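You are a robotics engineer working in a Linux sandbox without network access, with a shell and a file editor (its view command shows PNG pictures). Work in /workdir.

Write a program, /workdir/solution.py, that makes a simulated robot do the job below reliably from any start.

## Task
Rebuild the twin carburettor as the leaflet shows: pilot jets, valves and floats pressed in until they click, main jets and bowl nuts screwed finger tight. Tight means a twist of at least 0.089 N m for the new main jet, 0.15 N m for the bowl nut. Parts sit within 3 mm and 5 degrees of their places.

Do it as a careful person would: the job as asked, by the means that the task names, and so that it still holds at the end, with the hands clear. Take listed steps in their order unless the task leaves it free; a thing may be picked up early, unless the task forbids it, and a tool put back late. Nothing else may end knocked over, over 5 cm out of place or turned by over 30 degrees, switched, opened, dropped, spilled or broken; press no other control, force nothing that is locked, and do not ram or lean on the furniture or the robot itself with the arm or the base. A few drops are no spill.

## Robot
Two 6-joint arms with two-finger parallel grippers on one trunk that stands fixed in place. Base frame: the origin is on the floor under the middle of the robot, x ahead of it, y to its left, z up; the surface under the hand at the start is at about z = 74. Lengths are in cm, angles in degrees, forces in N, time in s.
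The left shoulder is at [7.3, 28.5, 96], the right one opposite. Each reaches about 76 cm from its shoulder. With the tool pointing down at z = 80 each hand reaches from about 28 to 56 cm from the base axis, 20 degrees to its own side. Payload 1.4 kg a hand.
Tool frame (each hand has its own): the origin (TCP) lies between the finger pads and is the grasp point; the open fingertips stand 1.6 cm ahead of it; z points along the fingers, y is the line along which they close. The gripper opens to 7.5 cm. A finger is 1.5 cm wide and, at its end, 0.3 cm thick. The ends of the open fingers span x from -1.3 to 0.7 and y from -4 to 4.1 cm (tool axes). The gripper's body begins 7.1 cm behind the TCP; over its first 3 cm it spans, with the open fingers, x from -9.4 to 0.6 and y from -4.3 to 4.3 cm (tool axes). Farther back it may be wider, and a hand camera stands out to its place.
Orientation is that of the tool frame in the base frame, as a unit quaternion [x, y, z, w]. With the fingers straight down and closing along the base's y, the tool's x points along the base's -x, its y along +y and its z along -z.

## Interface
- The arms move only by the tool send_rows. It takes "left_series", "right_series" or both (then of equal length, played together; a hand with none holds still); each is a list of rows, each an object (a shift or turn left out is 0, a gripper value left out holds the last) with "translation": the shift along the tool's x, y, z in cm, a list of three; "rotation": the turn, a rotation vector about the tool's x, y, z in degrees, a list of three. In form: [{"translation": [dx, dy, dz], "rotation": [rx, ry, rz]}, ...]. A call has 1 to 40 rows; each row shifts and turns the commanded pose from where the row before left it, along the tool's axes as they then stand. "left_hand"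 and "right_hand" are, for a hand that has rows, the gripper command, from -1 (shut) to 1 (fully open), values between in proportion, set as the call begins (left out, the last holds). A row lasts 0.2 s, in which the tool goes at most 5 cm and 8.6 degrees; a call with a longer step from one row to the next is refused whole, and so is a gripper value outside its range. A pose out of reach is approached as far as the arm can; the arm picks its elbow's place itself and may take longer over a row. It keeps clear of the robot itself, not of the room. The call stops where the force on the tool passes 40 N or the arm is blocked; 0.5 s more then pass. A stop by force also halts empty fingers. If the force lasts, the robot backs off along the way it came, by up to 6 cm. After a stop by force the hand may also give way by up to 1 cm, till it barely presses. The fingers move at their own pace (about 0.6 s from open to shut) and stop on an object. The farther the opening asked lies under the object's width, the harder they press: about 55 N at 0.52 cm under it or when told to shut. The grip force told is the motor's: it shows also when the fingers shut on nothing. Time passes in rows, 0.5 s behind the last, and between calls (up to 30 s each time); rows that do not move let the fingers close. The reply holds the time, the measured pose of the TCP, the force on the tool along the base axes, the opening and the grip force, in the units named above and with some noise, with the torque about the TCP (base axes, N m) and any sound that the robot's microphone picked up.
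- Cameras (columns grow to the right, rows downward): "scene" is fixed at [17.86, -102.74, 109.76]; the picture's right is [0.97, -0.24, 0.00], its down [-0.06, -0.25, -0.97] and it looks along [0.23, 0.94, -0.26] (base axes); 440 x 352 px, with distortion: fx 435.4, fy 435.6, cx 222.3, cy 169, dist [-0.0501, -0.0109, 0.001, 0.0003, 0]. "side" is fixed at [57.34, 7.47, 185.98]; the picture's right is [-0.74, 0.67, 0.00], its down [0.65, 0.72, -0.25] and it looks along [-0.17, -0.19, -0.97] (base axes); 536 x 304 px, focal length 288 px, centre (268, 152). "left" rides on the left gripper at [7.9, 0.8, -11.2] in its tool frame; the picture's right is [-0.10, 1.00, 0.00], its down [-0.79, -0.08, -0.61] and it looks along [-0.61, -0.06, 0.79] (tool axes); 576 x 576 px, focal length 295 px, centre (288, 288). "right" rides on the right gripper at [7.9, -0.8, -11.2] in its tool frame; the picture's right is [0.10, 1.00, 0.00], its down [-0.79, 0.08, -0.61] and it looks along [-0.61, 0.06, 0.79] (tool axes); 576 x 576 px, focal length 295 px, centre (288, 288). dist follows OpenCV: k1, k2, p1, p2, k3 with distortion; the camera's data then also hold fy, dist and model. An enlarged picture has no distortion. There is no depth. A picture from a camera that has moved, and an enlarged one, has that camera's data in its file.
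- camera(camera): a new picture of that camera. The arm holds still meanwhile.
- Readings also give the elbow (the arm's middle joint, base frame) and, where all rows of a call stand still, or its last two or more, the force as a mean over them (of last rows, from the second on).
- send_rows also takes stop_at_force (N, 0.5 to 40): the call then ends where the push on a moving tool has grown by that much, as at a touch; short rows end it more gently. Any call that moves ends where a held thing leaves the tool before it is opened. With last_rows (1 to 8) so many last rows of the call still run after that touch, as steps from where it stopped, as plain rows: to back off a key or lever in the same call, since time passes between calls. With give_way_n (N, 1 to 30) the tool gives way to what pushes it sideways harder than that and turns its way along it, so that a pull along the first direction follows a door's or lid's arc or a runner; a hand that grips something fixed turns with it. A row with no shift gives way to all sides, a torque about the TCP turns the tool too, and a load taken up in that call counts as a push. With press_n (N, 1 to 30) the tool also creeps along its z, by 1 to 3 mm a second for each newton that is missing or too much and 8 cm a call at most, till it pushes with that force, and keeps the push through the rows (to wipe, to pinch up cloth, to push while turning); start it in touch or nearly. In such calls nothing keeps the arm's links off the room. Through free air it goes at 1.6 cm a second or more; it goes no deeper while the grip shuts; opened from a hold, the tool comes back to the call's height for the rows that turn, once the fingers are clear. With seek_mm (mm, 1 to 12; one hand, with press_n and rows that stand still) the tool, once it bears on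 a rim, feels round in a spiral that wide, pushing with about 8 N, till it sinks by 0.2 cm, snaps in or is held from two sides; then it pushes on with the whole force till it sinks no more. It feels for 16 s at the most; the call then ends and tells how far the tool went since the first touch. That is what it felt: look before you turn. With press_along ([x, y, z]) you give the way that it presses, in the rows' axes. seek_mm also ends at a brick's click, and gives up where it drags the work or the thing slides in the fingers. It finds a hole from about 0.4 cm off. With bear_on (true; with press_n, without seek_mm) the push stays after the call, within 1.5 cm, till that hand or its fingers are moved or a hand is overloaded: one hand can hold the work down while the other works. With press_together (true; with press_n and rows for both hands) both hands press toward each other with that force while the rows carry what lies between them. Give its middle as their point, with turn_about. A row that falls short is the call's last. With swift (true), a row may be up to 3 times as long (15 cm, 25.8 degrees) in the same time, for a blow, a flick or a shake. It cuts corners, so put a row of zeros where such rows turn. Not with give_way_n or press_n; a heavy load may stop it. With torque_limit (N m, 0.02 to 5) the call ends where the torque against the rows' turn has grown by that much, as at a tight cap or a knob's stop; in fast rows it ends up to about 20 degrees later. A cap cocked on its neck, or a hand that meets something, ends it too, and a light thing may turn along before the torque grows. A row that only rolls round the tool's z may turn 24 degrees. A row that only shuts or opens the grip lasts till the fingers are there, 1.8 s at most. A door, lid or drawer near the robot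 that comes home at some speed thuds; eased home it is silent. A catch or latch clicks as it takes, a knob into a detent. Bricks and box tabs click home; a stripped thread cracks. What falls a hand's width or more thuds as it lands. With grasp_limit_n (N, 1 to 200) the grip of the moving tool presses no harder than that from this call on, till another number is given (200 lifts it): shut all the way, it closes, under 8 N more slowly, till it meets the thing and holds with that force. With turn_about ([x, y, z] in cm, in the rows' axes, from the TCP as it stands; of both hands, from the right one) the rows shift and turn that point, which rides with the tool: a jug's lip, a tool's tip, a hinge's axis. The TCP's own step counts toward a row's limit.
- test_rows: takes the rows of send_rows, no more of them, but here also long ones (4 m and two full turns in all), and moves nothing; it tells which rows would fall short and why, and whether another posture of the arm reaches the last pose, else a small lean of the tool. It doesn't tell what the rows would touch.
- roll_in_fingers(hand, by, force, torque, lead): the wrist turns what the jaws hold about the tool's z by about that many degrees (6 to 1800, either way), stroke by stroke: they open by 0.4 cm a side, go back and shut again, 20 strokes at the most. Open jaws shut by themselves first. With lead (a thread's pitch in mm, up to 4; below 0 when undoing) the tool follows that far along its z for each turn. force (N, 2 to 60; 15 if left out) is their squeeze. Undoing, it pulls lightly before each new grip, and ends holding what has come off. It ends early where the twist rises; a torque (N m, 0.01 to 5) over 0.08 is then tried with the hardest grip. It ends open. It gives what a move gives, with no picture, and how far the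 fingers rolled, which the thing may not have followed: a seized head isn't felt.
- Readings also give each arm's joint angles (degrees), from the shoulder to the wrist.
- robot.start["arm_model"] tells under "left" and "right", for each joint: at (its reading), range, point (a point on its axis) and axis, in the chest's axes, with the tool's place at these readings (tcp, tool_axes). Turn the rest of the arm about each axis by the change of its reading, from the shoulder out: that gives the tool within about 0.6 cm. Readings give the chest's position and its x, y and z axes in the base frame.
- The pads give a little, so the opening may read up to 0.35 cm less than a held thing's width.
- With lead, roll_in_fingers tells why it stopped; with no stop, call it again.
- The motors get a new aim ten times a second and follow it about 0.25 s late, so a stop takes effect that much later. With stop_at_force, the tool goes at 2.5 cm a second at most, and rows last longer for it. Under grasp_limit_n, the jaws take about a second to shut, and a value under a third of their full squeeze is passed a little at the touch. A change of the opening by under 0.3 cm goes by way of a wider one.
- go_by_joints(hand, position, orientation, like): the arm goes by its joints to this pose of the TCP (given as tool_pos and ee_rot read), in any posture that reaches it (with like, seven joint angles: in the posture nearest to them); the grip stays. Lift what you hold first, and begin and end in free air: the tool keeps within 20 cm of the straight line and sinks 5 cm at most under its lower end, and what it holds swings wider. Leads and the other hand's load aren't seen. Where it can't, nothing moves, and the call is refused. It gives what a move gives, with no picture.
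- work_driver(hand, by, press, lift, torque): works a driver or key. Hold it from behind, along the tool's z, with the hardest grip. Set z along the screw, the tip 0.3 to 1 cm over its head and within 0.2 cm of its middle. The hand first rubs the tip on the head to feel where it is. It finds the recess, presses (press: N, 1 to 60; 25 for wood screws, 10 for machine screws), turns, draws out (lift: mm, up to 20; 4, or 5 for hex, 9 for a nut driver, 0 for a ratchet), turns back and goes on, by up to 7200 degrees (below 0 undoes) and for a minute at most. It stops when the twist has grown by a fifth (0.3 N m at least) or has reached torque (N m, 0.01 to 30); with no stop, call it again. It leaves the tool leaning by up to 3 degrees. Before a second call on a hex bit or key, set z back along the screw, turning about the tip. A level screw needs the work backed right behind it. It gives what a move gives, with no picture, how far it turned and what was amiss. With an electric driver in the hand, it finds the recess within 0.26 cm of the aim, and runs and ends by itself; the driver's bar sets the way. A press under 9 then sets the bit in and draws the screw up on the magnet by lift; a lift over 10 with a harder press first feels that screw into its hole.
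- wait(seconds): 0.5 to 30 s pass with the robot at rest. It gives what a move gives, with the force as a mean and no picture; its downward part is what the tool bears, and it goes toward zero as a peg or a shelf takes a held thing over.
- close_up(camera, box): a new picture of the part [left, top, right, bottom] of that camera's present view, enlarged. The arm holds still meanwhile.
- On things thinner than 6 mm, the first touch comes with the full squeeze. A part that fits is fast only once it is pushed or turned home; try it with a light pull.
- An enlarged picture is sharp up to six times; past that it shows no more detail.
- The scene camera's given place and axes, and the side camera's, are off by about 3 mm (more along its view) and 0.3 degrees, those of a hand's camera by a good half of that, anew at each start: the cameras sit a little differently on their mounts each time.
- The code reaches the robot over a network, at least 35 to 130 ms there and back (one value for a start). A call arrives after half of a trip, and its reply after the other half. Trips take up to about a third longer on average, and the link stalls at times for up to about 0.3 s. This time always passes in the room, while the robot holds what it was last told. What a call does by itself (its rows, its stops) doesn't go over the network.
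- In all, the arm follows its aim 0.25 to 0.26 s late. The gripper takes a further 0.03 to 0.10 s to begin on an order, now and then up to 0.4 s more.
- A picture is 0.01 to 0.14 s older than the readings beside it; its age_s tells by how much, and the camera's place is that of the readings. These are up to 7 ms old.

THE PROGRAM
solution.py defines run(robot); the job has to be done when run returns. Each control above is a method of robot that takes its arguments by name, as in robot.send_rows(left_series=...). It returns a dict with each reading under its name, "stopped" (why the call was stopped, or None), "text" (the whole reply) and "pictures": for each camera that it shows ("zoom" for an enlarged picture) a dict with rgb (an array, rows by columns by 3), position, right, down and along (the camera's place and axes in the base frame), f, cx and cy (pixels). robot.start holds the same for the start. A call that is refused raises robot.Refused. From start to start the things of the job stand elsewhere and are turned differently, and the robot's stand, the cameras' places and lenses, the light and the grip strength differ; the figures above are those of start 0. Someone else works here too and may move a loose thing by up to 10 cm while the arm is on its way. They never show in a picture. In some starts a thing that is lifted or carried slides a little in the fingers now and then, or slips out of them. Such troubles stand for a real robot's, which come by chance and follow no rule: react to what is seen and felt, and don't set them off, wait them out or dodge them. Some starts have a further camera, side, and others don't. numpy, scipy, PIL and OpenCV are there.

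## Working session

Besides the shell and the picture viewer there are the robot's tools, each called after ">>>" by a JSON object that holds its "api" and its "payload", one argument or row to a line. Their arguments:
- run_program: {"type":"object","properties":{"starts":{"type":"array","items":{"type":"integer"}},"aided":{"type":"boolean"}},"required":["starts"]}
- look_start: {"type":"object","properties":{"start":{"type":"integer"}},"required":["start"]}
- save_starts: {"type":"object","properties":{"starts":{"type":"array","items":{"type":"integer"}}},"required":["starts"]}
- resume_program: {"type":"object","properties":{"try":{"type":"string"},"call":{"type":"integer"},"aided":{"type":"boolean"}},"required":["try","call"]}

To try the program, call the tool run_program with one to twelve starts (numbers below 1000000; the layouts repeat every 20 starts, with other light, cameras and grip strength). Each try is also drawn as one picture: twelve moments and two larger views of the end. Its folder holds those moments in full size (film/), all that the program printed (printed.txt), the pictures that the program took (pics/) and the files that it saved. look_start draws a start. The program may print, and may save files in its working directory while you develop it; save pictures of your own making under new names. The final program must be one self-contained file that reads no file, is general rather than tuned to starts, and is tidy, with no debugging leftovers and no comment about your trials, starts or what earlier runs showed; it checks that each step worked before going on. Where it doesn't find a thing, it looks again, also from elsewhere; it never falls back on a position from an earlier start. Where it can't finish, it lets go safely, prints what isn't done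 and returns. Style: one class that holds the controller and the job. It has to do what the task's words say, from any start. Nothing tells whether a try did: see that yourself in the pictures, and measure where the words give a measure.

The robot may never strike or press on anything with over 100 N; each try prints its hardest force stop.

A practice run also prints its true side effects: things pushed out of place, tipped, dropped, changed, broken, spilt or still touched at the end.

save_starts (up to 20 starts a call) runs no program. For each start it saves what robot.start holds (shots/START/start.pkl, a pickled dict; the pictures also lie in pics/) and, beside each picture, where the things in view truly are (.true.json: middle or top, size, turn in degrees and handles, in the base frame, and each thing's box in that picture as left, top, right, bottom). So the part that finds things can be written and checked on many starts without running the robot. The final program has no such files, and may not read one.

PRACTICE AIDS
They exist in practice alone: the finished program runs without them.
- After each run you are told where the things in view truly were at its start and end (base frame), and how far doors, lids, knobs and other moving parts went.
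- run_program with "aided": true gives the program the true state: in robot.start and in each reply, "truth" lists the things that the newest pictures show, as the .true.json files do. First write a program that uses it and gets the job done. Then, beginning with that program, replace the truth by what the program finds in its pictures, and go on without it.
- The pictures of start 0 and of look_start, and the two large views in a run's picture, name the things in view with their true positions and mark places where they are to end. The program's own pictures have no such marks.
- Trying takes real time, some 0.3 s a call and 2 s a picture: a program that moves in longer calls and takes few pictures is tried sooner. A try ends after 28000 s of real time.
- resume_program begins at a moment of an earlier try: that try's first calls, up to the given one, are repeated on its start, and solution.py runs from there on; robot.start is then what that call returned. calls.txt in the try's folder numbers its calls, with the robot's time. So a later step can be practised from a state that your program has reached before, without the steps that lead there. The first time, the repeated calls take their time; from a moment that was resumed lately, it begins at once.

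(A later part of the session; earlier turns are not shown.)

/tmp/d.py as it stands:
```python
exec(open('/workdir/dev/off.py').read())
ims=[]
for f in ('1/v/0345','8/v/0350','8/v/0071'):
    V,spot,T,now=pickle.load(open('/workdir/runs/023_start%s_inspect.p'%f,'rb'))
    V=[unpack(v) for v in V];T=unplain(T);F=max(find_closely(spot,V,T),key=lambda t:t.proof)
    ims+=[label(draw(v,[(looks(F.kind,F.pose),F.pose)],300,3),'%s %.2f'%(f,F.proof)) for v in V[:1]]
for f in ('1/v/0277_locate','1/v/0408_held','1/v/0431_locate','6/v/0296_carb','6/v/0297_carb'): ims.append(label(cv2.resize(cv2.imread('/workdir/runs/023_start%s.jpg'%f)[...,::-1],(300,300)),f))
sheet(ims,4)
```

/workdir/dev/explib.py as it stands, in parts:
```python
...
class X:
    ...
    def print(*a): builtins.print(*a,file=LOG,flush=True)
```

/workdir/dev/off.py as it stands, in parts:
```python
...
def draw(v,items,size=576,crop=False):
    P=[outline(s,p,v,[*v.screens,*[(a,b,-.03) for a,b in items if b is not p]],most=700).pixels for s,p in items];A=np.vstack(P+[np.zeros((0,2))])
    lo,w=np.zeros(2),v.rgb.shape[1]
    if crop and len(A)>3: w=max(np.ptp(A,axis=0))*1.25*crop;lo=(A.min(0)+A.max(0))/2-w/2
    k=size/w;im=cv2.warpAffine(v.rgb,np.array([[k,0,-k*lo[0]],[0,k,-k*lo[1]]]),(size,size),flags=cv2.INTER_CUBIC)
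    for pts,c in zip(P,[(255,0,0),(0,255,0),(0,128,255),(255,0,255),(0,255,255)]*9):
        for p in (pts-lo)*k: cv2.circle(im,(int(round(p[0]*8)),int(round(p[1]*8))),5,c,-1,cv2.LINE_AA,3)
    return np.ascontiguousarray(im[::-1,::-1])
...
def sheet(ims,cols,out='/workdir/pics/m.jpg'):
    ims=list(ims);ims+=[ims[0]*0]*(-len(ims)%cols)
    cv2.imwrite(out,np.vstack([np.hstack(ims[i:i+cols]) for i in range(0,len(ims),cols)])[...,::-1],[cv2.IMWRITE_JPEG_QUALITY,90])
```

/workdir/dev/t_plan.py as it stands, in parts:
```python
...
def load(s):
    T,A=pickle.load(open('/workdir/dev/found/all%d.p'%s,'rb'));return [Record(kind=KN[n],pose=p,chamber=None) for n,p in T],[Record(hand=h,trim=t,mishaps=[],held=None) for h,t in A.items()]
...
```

```bash
cd /workdir && dev/lg 034 54 1150 1700 230 | grep -E "=====|PLAN|SETBACK|pop|thud|FOUND|DROP|INSPECT" | awk '!/INSPECT/ || /nut \.[3-9]/' | head -30; echo; dev/lg 034 56 900 925 200;  dev/lg 034 56 1015 1026 200
```

```text
1150 t1748 ===== bowl nut 1 0
1150 t1748 PLAN [43. 33.6 76.6] up 1.00 [l 20/1.50>20/.26 c4 @[48.8 9.3 85.6]]
 # 1165 send_rows None ['heard: thud']
1166 t1771 SETBACK dropped on purpose
1168 t1775 ===== bowl nut 1 1
1221 t1866 FOUND ['bowl nut'] [[44.1, 28.2, 76.2], [41.7, 29.7, 76.2], [45.9, -6.0, 75.4], [46.5, -7.2, 74.6], [41.7, 12.6, 74.6], [45.6, -3.6, 74.6], [44.7, -.9, 75.4], [44.7, .3, 74.6]]
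1225 t1892 INSPECT [44.1 28.2 76.2] 2 bowl nut .34 [43. 29.7 75.6] [-.9 .3 .1]; bowl nut .33 [42.8 29.5 76.1] [-.9 .4 .1]; bowl nut .32 [42.8 29.5 76. ] [-.9 .4 .1];
1229 t1901 INSPECT [41.7 29.7 76.2] 2 bowl nut .55 [42.9 29.4 76.1] [-.8 .5 -.2]; bowl nut .42 [42.9 29.4 76.1] [ .8 -.5 .4]; bowl nut .36 [42.8 29.4 76.1] [ .9 -.5 .2];
1245 t1953 INSPECT [41.7 12.6 74.6] 2 bowl nut .38 [43.1 11.6 74.4] [ .2 -1. -.1]; bowl nut .34 [42.9 11.6 74.7] [ .2 -1. -. ]; bowl nut .33 [43. 11.6 74.7] [ .2 -1. -.1];
1299 t2140 SETBACK the bowl nut is not seen in its place
1299 t2140 ===== bowl nut 1 2
1352 t2234 FOUND ['bowl nut'] [[44.1, 28.5, 77.0], [41.7, 29.7, 76.2], [46.5, -7.2, 74.6], [45.9, -5.4, 75.4], [41.7, 12.9, 74.6], [45.0, -1.8, 75.4], [44.4, .6, 75.4], [44.1, 1.8, 75.4]]
1356 t2261 INSPECT [44.1 28.5 77. ] 2 bowl nut .35 [43.6 28.9 76.4] [ .8 -.5 .2]; bowl nut .34 [43.6 29. 76.2] [ .9 -.5 .2]; bowl nut .34 [42.9 29.5 75.9] [-.9 .4 .1];
1360 t2271 INSPECT [41.7 29.7 76.2] 2 bowl nut .55 [42.9 29.5 76.1] [-.8 .5 -.2]; bowl nut .41 [43. 29.6 75.7] [-.9 .4 -. ]; bowl nut .36 [42.8 29.5 76.1] [ .9 -.5 .2];
1374 t2311 INSPECT [41.7 12.9 74.6] 2 bowl nut .34 [42.6 11.5 75.2] [ .2 -1. -. ]; bowl nut .25 [42.4 12.5 75.2] [-.2 1. . ];
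1442 t2500 SETBACK the bowl nut is not seen in its place
1442 t2500 ===== bowl nut 1 3
1495 t2594 FOUND ['bowl nut'] [[42.3, 30.6, 76.2], [44.1, 28.5, 77.0], [46.2, -5.7, 74.6], [46.5, -6.9, 74.6], [43.2, 6.0, 75.4], [43.8, 3.6, 75.4], [41.7, 12.9, 74.6], [44.4, .9, 75.4]]
1504 t2638 INSPECT [42.3 30.6 76.2] 2 bowl nut .52 [42.9 29.5 76. ] [-.8 .5 -.2]; bowl nut .47 [42.9 29.5 76. ] [-.8 .5 -.2]; bowl nut .41 [42.8 29.5 76.1] [ .9 -.5 .2];
1508 t2647 INSPECT [44.1 28.5 77. ] 2 bowl nut .39 [43.6 28.8 76.4] [ .8 -.5 .2]; bowl nut .34 [42.9 29.5 75.7] [-.9 .3 .2]; bowl nut .33 [43.8 29. 76. ] [ .8 -.5 .3];
1549 t2774 INSPECT [ 70.5 -24.6 75.4] 2 bowl nut .33 [ 70. -23.8 75. ] [-.9 .4 .1]; bowl nut .31 [ 70. -23.8 75.1] [-.9 .4 .1]; bowl nut .31 [ 70.4 -23.4 74.9] [-.8 .6 .1];
1602 t2901 SETBACK the bowl nut is not seen in its place
1602 t2901 ===== bowl nut 1 4
1655 t2992 FOUND ['bowl nut'] [[44.1, 28.5, 77.0], [42.3, 30.0, 77.0], [45.9, -5.4, 75.4], [46.2, -6.6, 75.4], [45.3, -3.0, 75.4], [44.4, .6, 75.4], [41.7, 12.9, 74.6], [42.9, 7.8, 74.6]]
1664 t3032 INSPECT [63.3 -7.8 76.2] 2 bowl nut .30 [62.6 -6.6 74.9] [ 1. -. .1]; bowl nut .29 [62.4 -7. 74.8] [-1. -.2 .1]; bowl nut .23 [62.2 -7.3 75. ] [ 1. -.2 .1];
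1673 t3060 INSPECT [44.1 28.5 77. ] 2 bowl nut .34 [42.9 29.5 76. ] [-.9 .4 .1]; bowl nut .33 [42.8 29.5 76. ] [-.9 .4 .1]; bowl nut .33 [43. 29.7 75.6] [-.9 .3 .2];
1683 t3091 INSPECT [42.3 30. 77. ] 2 bowl nut .42 [42.9 29.5 75.9] [-.8 .5 -.2]; bowl nut .40 [42.9 29.5 75.9] [-.9 .4 -. ]; bowl nut .38 [43. 29.5 75.7] [-.9 .4 . ];
1687 t3100 INSPECT [41.1 27.9 77.9] 2 bowl nut .60 [42.8 29.4 75.9] [-.7 .6 -.3]; bowl nut .36 [42.7 29.4 76.2] [ .9 -.5 .2]; bowl nut .16 [41.4 26.9 76.9] [-.6 -.8 .1];
1687 t3100 PLAN [42.8 29.4 75.9] up -.34 [l 20/.75>-7/.68 c9 @[47.8 36.5 75.7]] [l 48/.93>-35/.29 c11 @[48.8 9.2 85.5]]

901 t1543 locate [-.07 -.14 -.09] [ .9 .8 15.6] share .67 len 20.2
903 t1545 settled 2 [.08 .07 .11]
905 t1547 settled 2 [.01 .02 .04]
906 t1547 locate [-.09 .06 -.01] [ .6 1.5 15.5] share .58 len 19.8
910 t1551 settled 4 [.01 .07 .07]
912 t1553 shut 1.71 30.1 [-.18 -. 1.56]
913 t1555 bring 2.69 .5 [-22. 27. 35. 16. 5. -22.]
915 t1562 held [-.06 -. .07] [.3 1.1 1.9] share .39 len 35.2
916 t1562 held [-.02 . . ] [ .1 -.4 3. ] share .37 len 34.1
916 t1562 SETBACK the bowl nut is not seen in the hand
919 t1566 held [-.06 -. .07] [.3 1. 3.5] share .39 len 34.9
920 t1566 held [-. .01 -.01] [ .2 -.5 3.3] share .38 len 34.1
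920 t1566 SETBACK the bowl nut is not seen in the hand
923 t1573 settled 2 [ .02 -.02 .12]
924 t1575 lower 0 [ .06 -.04] h .06 tilt .1 F [.5, .3, 2.3] Tz .0 op 1.68
925 t1576 lower 0 [ .07 -.04] h .04 tilt .1 F [-.8, -.9, 9.6] Tz -.05 op 1.68
1016 t1756 settled 3 [.07 .02 .07]
1017 t1756 locate [-.04 -.14 .09] [-.6 1.2 .3] share .68 len 13.7
1020 t1758 settled 3 [-.03 -.03 -.03]
1022 t1761 shut .0 .0 [ .02 -. 3.66]
1023 t1762 SETBACK the fingers missed the bowl nut
1025 t1766 ===== bowl nut 0 3
1025 t1766 PLAN [28.9 1.2 75.4] up .10 [r 39/.97>-45/.31 c13 @[39.9 .3 85.7]]
```

```bash
cd /workdir && dev/lg 034 56 925 1030 200 | grep -v -E "settled|lower" | head -40; dev/ov 034 56:901,906,915,1017; python - <<'E'
exec(open('/workdir/dev/off.py').read())
a=cv2.imread('/workdir/pics/m.jpg')[...,::-1]
ims=[a[:,i*380:(i+1)*380] for i in range(4)]
for f in ('runs/034_start54/v/1229_inspect.p',):
    d=pickle.load(open(f,'rb'))
    for v in map(unpack,d[0]): ims.append(draw(v,[],380))
d=pickle.load(open(sorted(glob.glob('runs/034_start52/v/*_inspect.p'))[-1],'rb'));print(d[1])
for v in map(unpack,d[0]): ims.append(draw(v,[],380))
sheet(ims,4)
E
```

```text
929 t1582 rose [.11 .1 2.72] 2.58
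930 t1582 locate [-.03 .02 .02] [-1.4 -.2 13.6] share .74 len 20.2
930 t1582 ===== bowl nut 0 2
983 t1677 FOUND ['bowl nut'] [[31.8, -26.7, 76.2], [33.6, -26.7, 76.2], [47.7, -15.0, 74.6], [45.6, 5.1, 75.4], [45.9, 2.4, 75.4], [46.5, -.9, 74.6], [60.3, 2.1, 77.9], [21.0, -38.7, 74.6]]
987 t1702 INSPECT [ 31.8 -26.7 76.2] 2 bowl nut .77 [ 32.2 -26.9 75.8] [-1. -. .1]; bowl nut .77 [ 32.2 -26.9 75.8] [-1. -. .1]; bowl nut .77 [ 32.1 -26.9 75.8] [-1. -. .1];
987 t1702 PLAN [ 32.2 -26.9 75.8] up .13 [r 7/.62>8/.72 c8 @[28.7 2.7 74.9]] [r 48/.63>-35/.29 c12 @[39.9 .3 85.7]]
989 t1718 locate [-. -.06 .14] [ .2 .1 13.3] share .76 len 20.5
993 t1721 locate [-. -.03 .04] [ . .2 13.6] share .67 len 20.0
997 t1726 shut 1.68 29.7 [.1 . 1.46]
998 t1727 bring 2.3 .8 [ 56. 41. 9. 33. 4. -34.]
1000 t1733 held [-. -.01 .03] [-.1 . 4.6] share .44 len 34.0
1000 t1733 bring 2.35 .44 [ 54. 43. 5. 38. 8. -35.]
1008 t1745 rose [-.1 .05 2.69] 2.58
1009 t1745 locate [ .24 .08 -.07] [-1.5 -.2 .1] share .69 len 20.8
1009 t1745 PLAN [28.9 1. 75.2] up .13 [r 52/.68>-30/.29 c11 @[39.9 .3 85.7]]
1011 t1750 locate [-.05 .42 .03] [-1.3 .5 -.2] share .71 len 15.8
1017 t1756 locate [-.04 -.14 .09] [-.6 1.2 .3] share .68 len 13.7
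1022 t1761 shut .0 .0 [ .02 -. 3.66]
1023 t1762 SETBACK the fingers missed the bowl nut
1025 t1766 ===== bowl nut 0 3
1025 t1766 PLAN [28.9 1.2 75.4] up .10 [r 39/.97>-45/.31 c13 @[39.9 .3 85.7]]
1027 t1768 locate [-.07 .63 .05] [ 2.2 -1.1 2.1] share .29 len 17.8
1027 t1768 SETBACK the bowl nut is not where it was
1029 t1772 ===== bowl nut 0 4
[ 21.  -26.1  74.6]
```

View /workdir/pics/m.jpg

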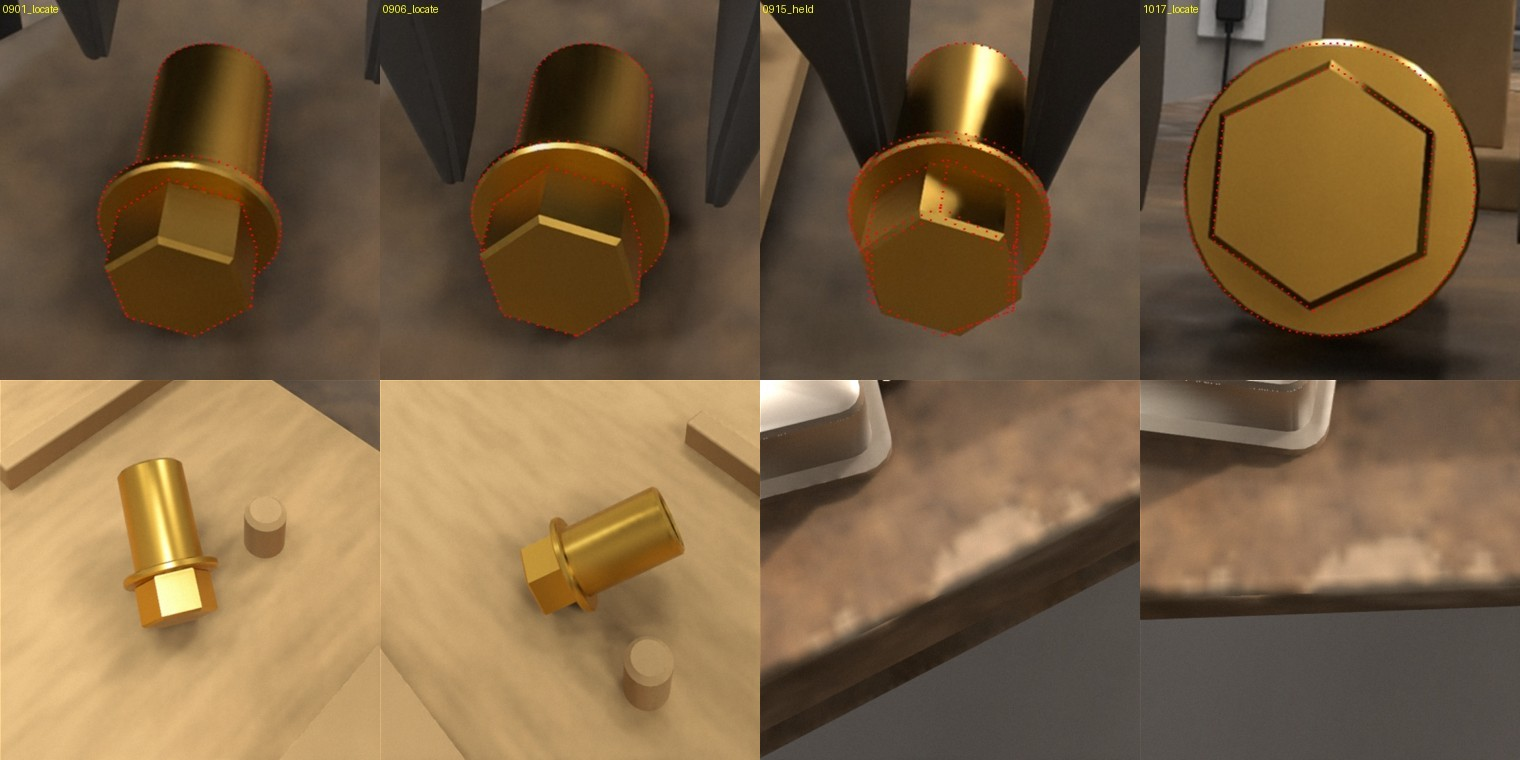

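```bash
cd /workdir && for f in runs/02[3-7]_start*/log.txt runs/034_start*/log.txt; do awk -v f=${f:5:11} '/=====/{s=$0} /PLAN/{p=$0; if(w){sub(/\[[lr] .*/,"",p); print f, w, "->", p; w=""}} /held thing left/{if(w)print f,w; split(s,a,"====="); w=$2 a[2]} END{if(w)print f,w,"-> none"}' $f; done | cut -c1-150; ls -d runs/02[3-7]_start* runs/034_start* | wc -l
```

```text
023_start19 688 main jet 1 0
023_start19 t1161 main jet 1 0 -> 773 t1323 PLAN [ 42.  -47.6  75.2] up 1.00 
023_start5/ 962 bowl nut 1 0
023_start5/ t1368 bowl nut 1 0 -> none
026_start15 640 gasket 0 0
026_start15 t1048 gasket 0 0 -> 727 t1233 PLAN [49.3 12.7 75.9] up 1.00 
026_start6/ 897 bowl nut 0 0
026_start6/ t1371 bowl nut 0 0 -> none
027_start24 833 gasket 1 0
027_start24 t1387 gasket 1 0 -> none
034_start40 439 float valve 0 0
034_start40 t751 float valve 0 0 -> 500 t890 PLAN [36.7  0.2 74.3] up 0.07 
034_start46 887 gasket 1 0
034_start46 t1372 gasket 1 0 -> 944 t1470 PLAN [ 53.1 -41.   75.9] up 1.00 
034_start46 1077 bowl 0 0
034_start46 t1697 bowl 0 0 -> 1132 t1793 PLAN [56.6 38.2 75.7] up 1.00 
034_start52 193 pilot jet 1 0
034_start52 t366 pilot jet 1 0 -> none
33
```

```bash
cd /workdir && dev/lg 034 57 835 945 200 | grep -v -E "settled" | head -50; dev/ov 034 57:906,912,920,923 2>&1 | tail -1; ls runs/034_start57/v | tail -22 | grep jpg | tr '\n' ' '
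```

```text
837 t1392 locate [-. .06 . ] [ . -.1 .1] share .80 len 72.8
844 t1399 shut 6.53 7.4 [-. .03 .02]
845 t1400 bring 5.44 -.03 [-25. 55. -39. 54. 2. -6.]
848 t1410 SETBACK dropped on purpose
850 t1414 ===== gasket 0 1
904 t1507 FOUND [] []
904 t1507 PLAN [55.7 17.5 75.6] up .96 [l 18/.30>30/.18 c11 @[52.7 22.5 75.8]] [l 20/.70>20/-.03 c9 @[54.3 7.8 84.8]]
906 t1533 locate [ .02 .13 -.02] [-.1 . . ] share .83 len 79.4
907 t1533 board [ .02 .15 -.01] [ . -. .] share .76 len 75.3
911 t1536 locate [ . -. .] [ . -. -.] share .82 len 74.4
916 t1542 shut .59 8.2 [-. 2.38 .08]
917 t1544 bring 4.75 .15 [-9. 44. 4. 12. 3. -6.]
919 t1547 held [ .25 -.05 1.12] [-24.9 -.2 .9] share .34 len 65.2
920 t1547 held [ .44 -.7 1.29] [-28.7 -.2 .2] share .55 len 44.6
920 t1547 SETBACK the gasket lies awkwardly in the fingers
923 t1551 held [-1.84 -.34 -.11] [-.7 .1 1.3] share .43 len 71.6
923 t1551 SETBACK there is no place for the gasket
926 t1556 held [-1.6 .31 -.32] [-3. -.6 .4] share .25 len 71.8
927 t1556 held [-2.11 1.74 -.05] [-1.2 -.3 -.6] share .33 len 70.8
927 t1556 SETBACK the gasket is not seen in the hand
927 t1556 SETBACK there is no place for the gasket
930 t1560 held [ .78 -.94 -1. ] [17.8 .5 1.1] share .32 len 74.0
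931 t1560 held [ 1.21 -1.93 -1.47] [26.1 -.3 -2.2] share .39 len 72.6
931 t1560 SETBACK the gasket is not seen in the hand
931 t1560 SETBACK there is no place for the gasket
931 t1560 END 10 cpu 462.38 mem 422
ls: cannot access '/workdir/runs/034_start57/v/0912_*.jpg': No such file or directory
0906_locate.jpg 0907_board.jpg 0911_locate.jpg 0919_held.jpg 0920_held.jpg 0923_held.jpg 0926_held.jpg 0927_held.jpg 0930_held.jpg 0931_held.jpg 
```

```bash
cd /workdir && dev/ov 034 57:906,911,920,931; cat src/c_vision.py | sed -n '/^def agreement/,$p'; sed -n '/^def fit/,/^def /p' src/c_vision.py
```

```text
def agreement(shape, pose, view, radius, cell, screens):
    """The outline, with how well its directions agree with the picture's when it is slid across it.

    It is slid by up to radius (cm) in steps of about cell (cm), which are scale pixels long.
    """
    seen = outline(shape, pose, view, [*screens, *view.screens], most=160)
    if len(seen.points) < 8:
        return None
    zoom = view.f / apply(inverse(view.pose), pose[:3, 3])[2]
    level = min(3, max(0, round(math.log2(cell * zoom))))
    seen.scale = 2 ** level
    seen.steps = min(60, math.ceil(radius * zoom / seen.scale))
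    if (level, "directions") not in view.cache:
        view.cache[level, "directions"] = np.pad(edge_directions(smoothed(view, level)), 61)
    windows = np.lib.stride_tricks.sliding_window_view(view.cache[level, "directions"], (2 * seen.steps + 1,) * 2)
    columns, rows = np.round(seen.pixels / seen.scale).astype(int).T + 61 - seen.steps
    wanted = ((seen.normals @ [1, -1j]) ** 2).astype(np.complex64)
    seen.scores = np.tensordot(wanted, windows[rows, columns], 1).real / len(rows)
    return seen


def slid(shape, pose, view, radius, screens):
    """The pose, moved by up to radius (cm) at about its height to where it suits the view best, after its score."""
    seen = agreement(shape, pose, view, radius, shape.spacing, screens)
    if seen is None:
        return 0.0, pose
    pixels = (np.array(cv2.minMaxLoc(seen.scores)[3]) - seen.steps) * seen.scale
    ray = apply(pose, seen.points.mean(0)) - view.pose[:3, 3]
    move = view.pose[:3, :2] @ pixels * (ray @ view.pose[:3, 2]) / view.f
    weighted = ray * [1, 1, 4 + 30 * move @ move]
    move -= ray * (move @ weighted) / (ray @ weighted)
    return seen.scores.max() * math.sqrt(seen.length), shift(*move) @ pose


def match(shape, poses, view, radius, spread, screens, favour=1.05):
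    """The best fit within radius (cm) of any of the poses; the first is the expected one and is favoured."""
    if view is None:
        return Record(pose=poses[0], share=0.0, length=0.0)
    first, *rest = (slid(shape, pose, view, radius, screens) for pose in poses)
    fits = [fit(shape, start, [view], spread, np.geomspace(reach, 0.5, 5) * shape.spacing, screens)
            for _, start in [first, *sorted(rest, key=lambda item: -item[0])[:2]] for reach in (2.5, 5)]
    return fits[np.argmax([found.share * math.sqrt(found.length) * (favour if i < 2 else 1)
                           for i, found in enumerate(fits)])]
def fit(shape, pose, views, spread, reaches, screens=(), prior=None, slack=0.0):
    """Moves the pose until the shape's edges lie on the pictures' edges.

    spread: how far (cm, degrees, own axes) it may be from prior. reaches: how far (cm) to look, round by round.
    slack: how far (cm) each view's own aim may be off. Gives the pose, the share of the outline that lies on
    edges, the outline's length and the pose's uncertainty.
    """
    prior = pose if prior is None else prior
    stiffness = 1 / np.square(np.r_[spread, np.full(2 * len(views), slack)] + 1e-4)
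    aims = np.zeros(2 * len(views))
    result = Record(pose=pose, share=0.0, length=0.0, sigma=np.array(spread, float))
    for reach in reaches:
        terms = []
        for i, view in enumerate(views):
            seen = outline(shape, pose, view, [*screens, *view.screens])
            if len(seen.points) < 8:
                continue
            to_camera = inverse(view.pose) @ pose
            local = apply(to_camera, seen.points)
            zoom = view.f / np.median(local[:, 2])
            pull = np.column_stack([seen.normals, -np.sum(seen.normals * local[:, :2], axis=1) / local[:, 2]])
            pull = (pull * view.f / local[:, 2:]) @ to_camera[:3, :3]
            rates = np.zeros((len(pull), len(stiffness)))
            rates[:, :3], rates[:, 3:6] = pull, np.radians(np.cross(seen.points, pull))
            rates[:, 6 + 2 * i:8 + 2 * i] = seen.normals * zoom
            seen.pixels += aims[2 * i:2 * i + 2] * zoom
            width = max(2.5, reach * zoom)
            terms.append((rates, *edges_across(view, seen, width), width, seen.length))
        if not terms:
            return result
        state, step = np.r_[offset(prior, pose), aims], np.zeros(len(stiffness))
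        for narrow in (0.6, 0.5, 0.4, 0.3, 0.3):
            matrix, vector, on_edges = np.diag(stiffness), -stiffness * state, 0.0
            for rates, offsets, strengths, width, span in terms:
                sigma = max(1.0, narrow * width)
                weights = strengths * np.exp(-0.5 * ((offsets - (rates @ step)[:, None]) / sigma) ** 2)
                best = np.arange(len(weights)), weights.argmax(1)
                weighted = rates.T * weights[best] * min(1.0, 60 / len(rates)) / sigma ** 2
                matrix, vector = matrix + weighted @ rates, vector + weighted @ offsets[best]
                on_edges += span * weights[best].mean()
            step = np.linalg.solve(matrix, vector)
        pose, aims = nudged(pose, step[:6]), aims + step[6:]
        total = sum(term[4] for term in terms)
        result = Record(pose=pose, share=on_edges / total, length=total / len(terms),
                        sigma=np.sqrt(np.diag(np.linalg.inv(matrix)))[:6])
    return result


def edge_directions(image):
```

View /workdir/pics/m.jpg

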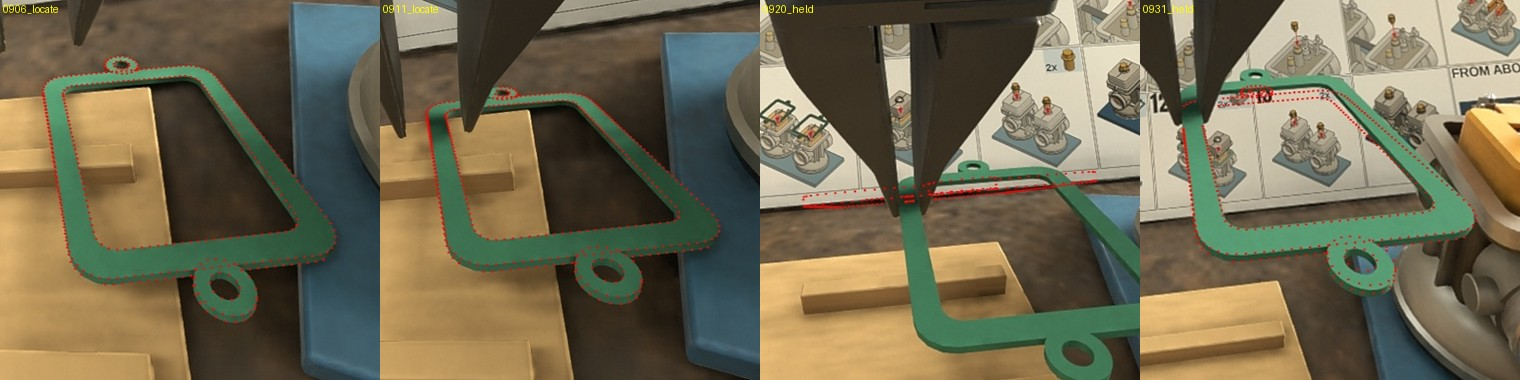

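```bash
cd /workdir && cp -r src src_034 && cat dev/ed.py && grep -n "lying\[" src/*.py dev/debug.py && grep -n "holds\[0\]\|clicked" src/*.py | cut -c1-140 && grep -h "held thing left" runs/0*_start*/log.txt | grep "#" | cut -c1-60
```

```text
def sub(p,*pairs):
    p='/workdir/'+p;s=open(p).read()
    for a,b in pairs:
        assert a in s,(p,a);s=s.replace(a,b)
    open(p,'w').write(s)
def between(p,a,b,new):
    p='/workdir/'+p;s=open(p).read();i=s.index(a);j=s.index(b,i) if b else len(s);open(p,'w').write(s[:i]+new+s[j:])
src/d_things.py:190:    return shift(-kind.height / 2, 0, kind.lying[0]) @ turn("y", kind.lying[1])
src/f_finding.py:199:        flat = middle @ turn("z", heading(part.pose[:3, 2])) @ turn("y", kind.lying[1]) @ shift(*-kind.middle)
src/f_finding.py:310:        inside = kind.lying and not vacant(things, apply(new.pose, kind.holds[0][0]), 0.1)
src/g_planning.py:281:        tool = pose @ hold_pose(kind, kind.holds[0], outward, pitch)
src/g_planning.py:282:        if strain(arm, tool, 2) < 2.2 and room(scene, arm, tool, kind.holds[0][2] + 1.4) > -0.05:
src/g_planning.py:283:            back, forth = (spin_range(arm, tool, pose, way, scene, kind.holds[0][2] + 1.4) for way in (1, -1))
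src/h_control.py:19:        self.things, self.carb, self.clicked = [Record(kind=STAND, pose=np.eye(4), chamber=None)], None, False
src/h_control.py:29:        self.clicked |= any(line.startswith("heard") and ("snap" in line or "click" in line)
src/h_control.py:44:        Tells whether it got through; a stop is a failure, except at a torque limit or a part that has clicked home.
src/h_control.py:68:                if "torque grew" in why or load and self.clicked and "blocked" in why:
src/i_handling.py:259:        while (left := self.height_over(arm, pose)) > height and force <= most and not self.clicked:
src/i_handling.py:264:        return left <= height or self.clicked
src/i_handling.py:267:        part, self.clicked = arm.held, False
src/i_handling.py:296:        kind, self.clicked = arm.held.kind, False
src/i_handling.py:321:            if self.clicked:
src/i_handling.py:324:        return self.clicked or not kind.push
src/i_handling.py:352:        kind, self.clicked = part.kind, False
src/i_handling.py:375:        self.travel(arm, raised(plan.tool, 1.6), kind.holds[0][2] + 1.2)
src/i_handling.py:380:            hold = hold_pose(kind, kind.holds[0], yaw - wrap(yaw, 60), plan.pitch)
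src/i_handling.py:382:        self.grasp(arm, part, kind.holds[0][2], 50)
   # 225 send_rows stopped in row 1 (left hand): the held th
   # 688 send_rows stopped in row 3 (right hand): the held t
   # 962 send_rows stopped in row 9 (right hand): the held t
   # 640 send_rows stopped in row 5 (left hand): the held th
   # 897 send_rows stopped in row 3 (right hand): the held t
   # 833 send_rows stopped in row 11 (right hand): the held 
   # 229 send_rows stopped in row 8 (right hand): the held t
   # 439 send_rows stopped in row 11 (right hand): the held 
   # 887 send_rows stopped in row 5 (right hand): the held t
   # 1077 send_rows stopped in row 10 (left hand): the held 
   # 193 send_rows stopped in row 27 (right hand): the held 
```

```bash
cd /workdir && for f in runs/034_start43 runs/034_start56 runs/027_start24 runs/027_start32 runs/026_start6 runs/023_start2; do echo $f; grep -B5 -A4 "pop" $f/log.txt | sed 's/  */ /g;s/\b0\././g' | cut -c1-130 | grep -v -E "carb|locate"; done
```

```text
runs/034_start43
361 t576 hover [-.02 .02] h 1.56 tilt .1 F [.3, .6, .0] Tz -.04 op .68
362 t578 lower 0 [-.1 .06] h 1.08 tilt .1 F [1.1, 1.3, .0] Tz -.01 op .68
363 t580 lower 0 [ .02 -.05] h .57 tilt .2 F [-.1, .2, -.1] Tz .0 op .68
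 # 364 send_rows None ['heard: snap']
364 t583 press 4 [-.13 -.05] h -.16 tilt .5 F [-.25, .28, 4.54] Tz .0 op .68
 # 365 send_rows None ['heard: pop']
367 t588 rose [.24 .1 3.02] 1.19
369 t588 SEATED? [-.01 -.01 .15 -. .15 -. ]
--
414 t641 lower 0 [ .03 -.02] h .55 tilt .2 F [-.4, -.9, .4] Tz .03 op .68
415 t643 press 4 [ .04 -.04] h .01 tilt .2 F [-.01, .37, 5.2] Tz -.01 op .68
416 t645 press 7 [-.01 -.06] h -.06 tilt .3 F [-1.13, -.26, 7.3] Tz .02 op .68
 # 417 send_rows None ['heard: snap']
417 t647 press 10 [-.02 -.04] h -.14 tilt .3 F [.0, .07, 10.95] Tz -.03 op .68
 # 418 send_rows None ['heard: pop']
420 t652 rose [.22 .01 3.41] 1.19
422 t652 SEATED? [ .02 .03 .11 -.06 .25 . ]
runs/034_start56
226 t374 press 7 [-. -.07] h .03 tilt .3 F [-.84, -.02, 7.9] Tz .0 op .70
227 t376 press 10 [-. -.07] h .04 tilt .2 F [.13, .43, 11.41] Tz .0 op .70
228 t378 press 13 [-.02 -.1 ] h .02 tilt .3 F [-.72, -.3, 14.43] Tz .04 op .70
229 t380 press 16 [-.02 -.11] h -.01 tilt .3 F [-.26, -.31, 17.27] Tz -.04 op .70
 # 230 send_rows None ['heard: snap']
 # 231 send_rows None ['heard: pop']
232 t385 rose [ .06 -.01 3.04] 1.09
234 t385 SEATED? [ . -. -.01 -.23 .97 -. ]
runs/027_start24
731 t1251 settled 1 [-.03 -. .03]
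731 t1251 hover [-.02 .03] h .98 tilt .3 F [-.8, .9, .0] Tz -.04 op 4.62
732 t1252 lower 0 [ .01 -.05] h .43 tilt .3 F [1.3, -1.5, -.6] Tz .0 op 4.62
 # 733 send_rows None ['heard: snap']
733 t1255 press 4 [ . -.07] h -.07 tilt .3 F [.03, .79, 5.38] Tz -.03 op 4.62
 # 734 send_rows None ['heard: pop']
736 t1259 rose [-.03 -. 2.96] 5.52
738 t1259 SEATED? [ .02 -.01 .08 -.27 -.05 .4 ]
runs/027_start32
217 t374 hover [-.02 -. ] h 1.47 tilt .0 F [1.6, -.3, -.1] Tz .04 op .70
218 t376 lower 0 [-.06 .03] h .86 tilt .2 F [.1, -.2, .5] Tz .03 op .70
219 t377 lower 0 [-.02 .05] h .59 tilt .4 F [-.7, .1, .0] Tz .05 op .70
 # 220 send_rows None ['heard: snap']
220 t379 press 4 [-.04 .03] h .13 tilt .2 F [-.36, .1, 5.4] Tz .05 op .70
 # 221 send_rows None ['heard: pop']
223 t384 rose [.24 .06 3.14] 1.1
225 t384 SEATED? [ .02 .01 .06 -.01 .09 . ]
runs/026_start6
207 t364 press 10 [-.26 .04] h .20 tilt .4 F [-1.05, -.8, 10.88] Tz .04 op .86
208 t366 press 13 [-.38 .03] h .06 tilt .4 F [-.99, -.14, 14.96] Tz -.02 op .86
209 t369 press 16 [-.49 -. ] h -.12 tilt 1.1 F [-.31, -.15, 17.85] Tz -.01 op .86
 # 210 send_rows stopped in row 10 (right hand): the arm was blocked (hand on something outside); the commanded pose is now the me
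210 t372 SETBACK stopped in row 10 (right hand): the arm was blocked (hand on something outside); the commanded pose is now the me
 # 212 send_rows None ['heard: pop']
213 t376 held [1.34 .18 .19] [-2. 19.4 .2] share .34 len 14.1
214 t376 held [1.61 .18 .2 ] [-.5 -.7 -. ] share .26 len 14.2
214 t376 SETBACK the float valve is not seen in the hand
217 t386 settled 2 [.12 .02 .05]
runs/023_start2
927 t1392 press 4 [ .11 -.17] h -.02 tilt .6 F [.26, .03, 3.54] Tz .02 op 4.62
928 t1394 press 7 [ .19 -.15] h -.13 tilt .6 F [.51, .67, 7.27] Tz .01 op 4.62
929 t1397 press 10 [ .24 -.07] h -.23 tilt .7 F [.99, .29, 8.38] Tz -.04 op 4.62
 # 930 send_rows None ['heard: snap']
930 t1399 press 13 [ .26 -.04] h -.32 tilt .8 F [.63, .22, 11.97] Tz -.03 op 4.62
 # 931 send_rows None ['heard: pop']
933 t1405 rose [-.1 -.08 2.53] 5.5
935 t1405 SEATED? True [-.02 -.01 .02 .54 .08 .56]
```

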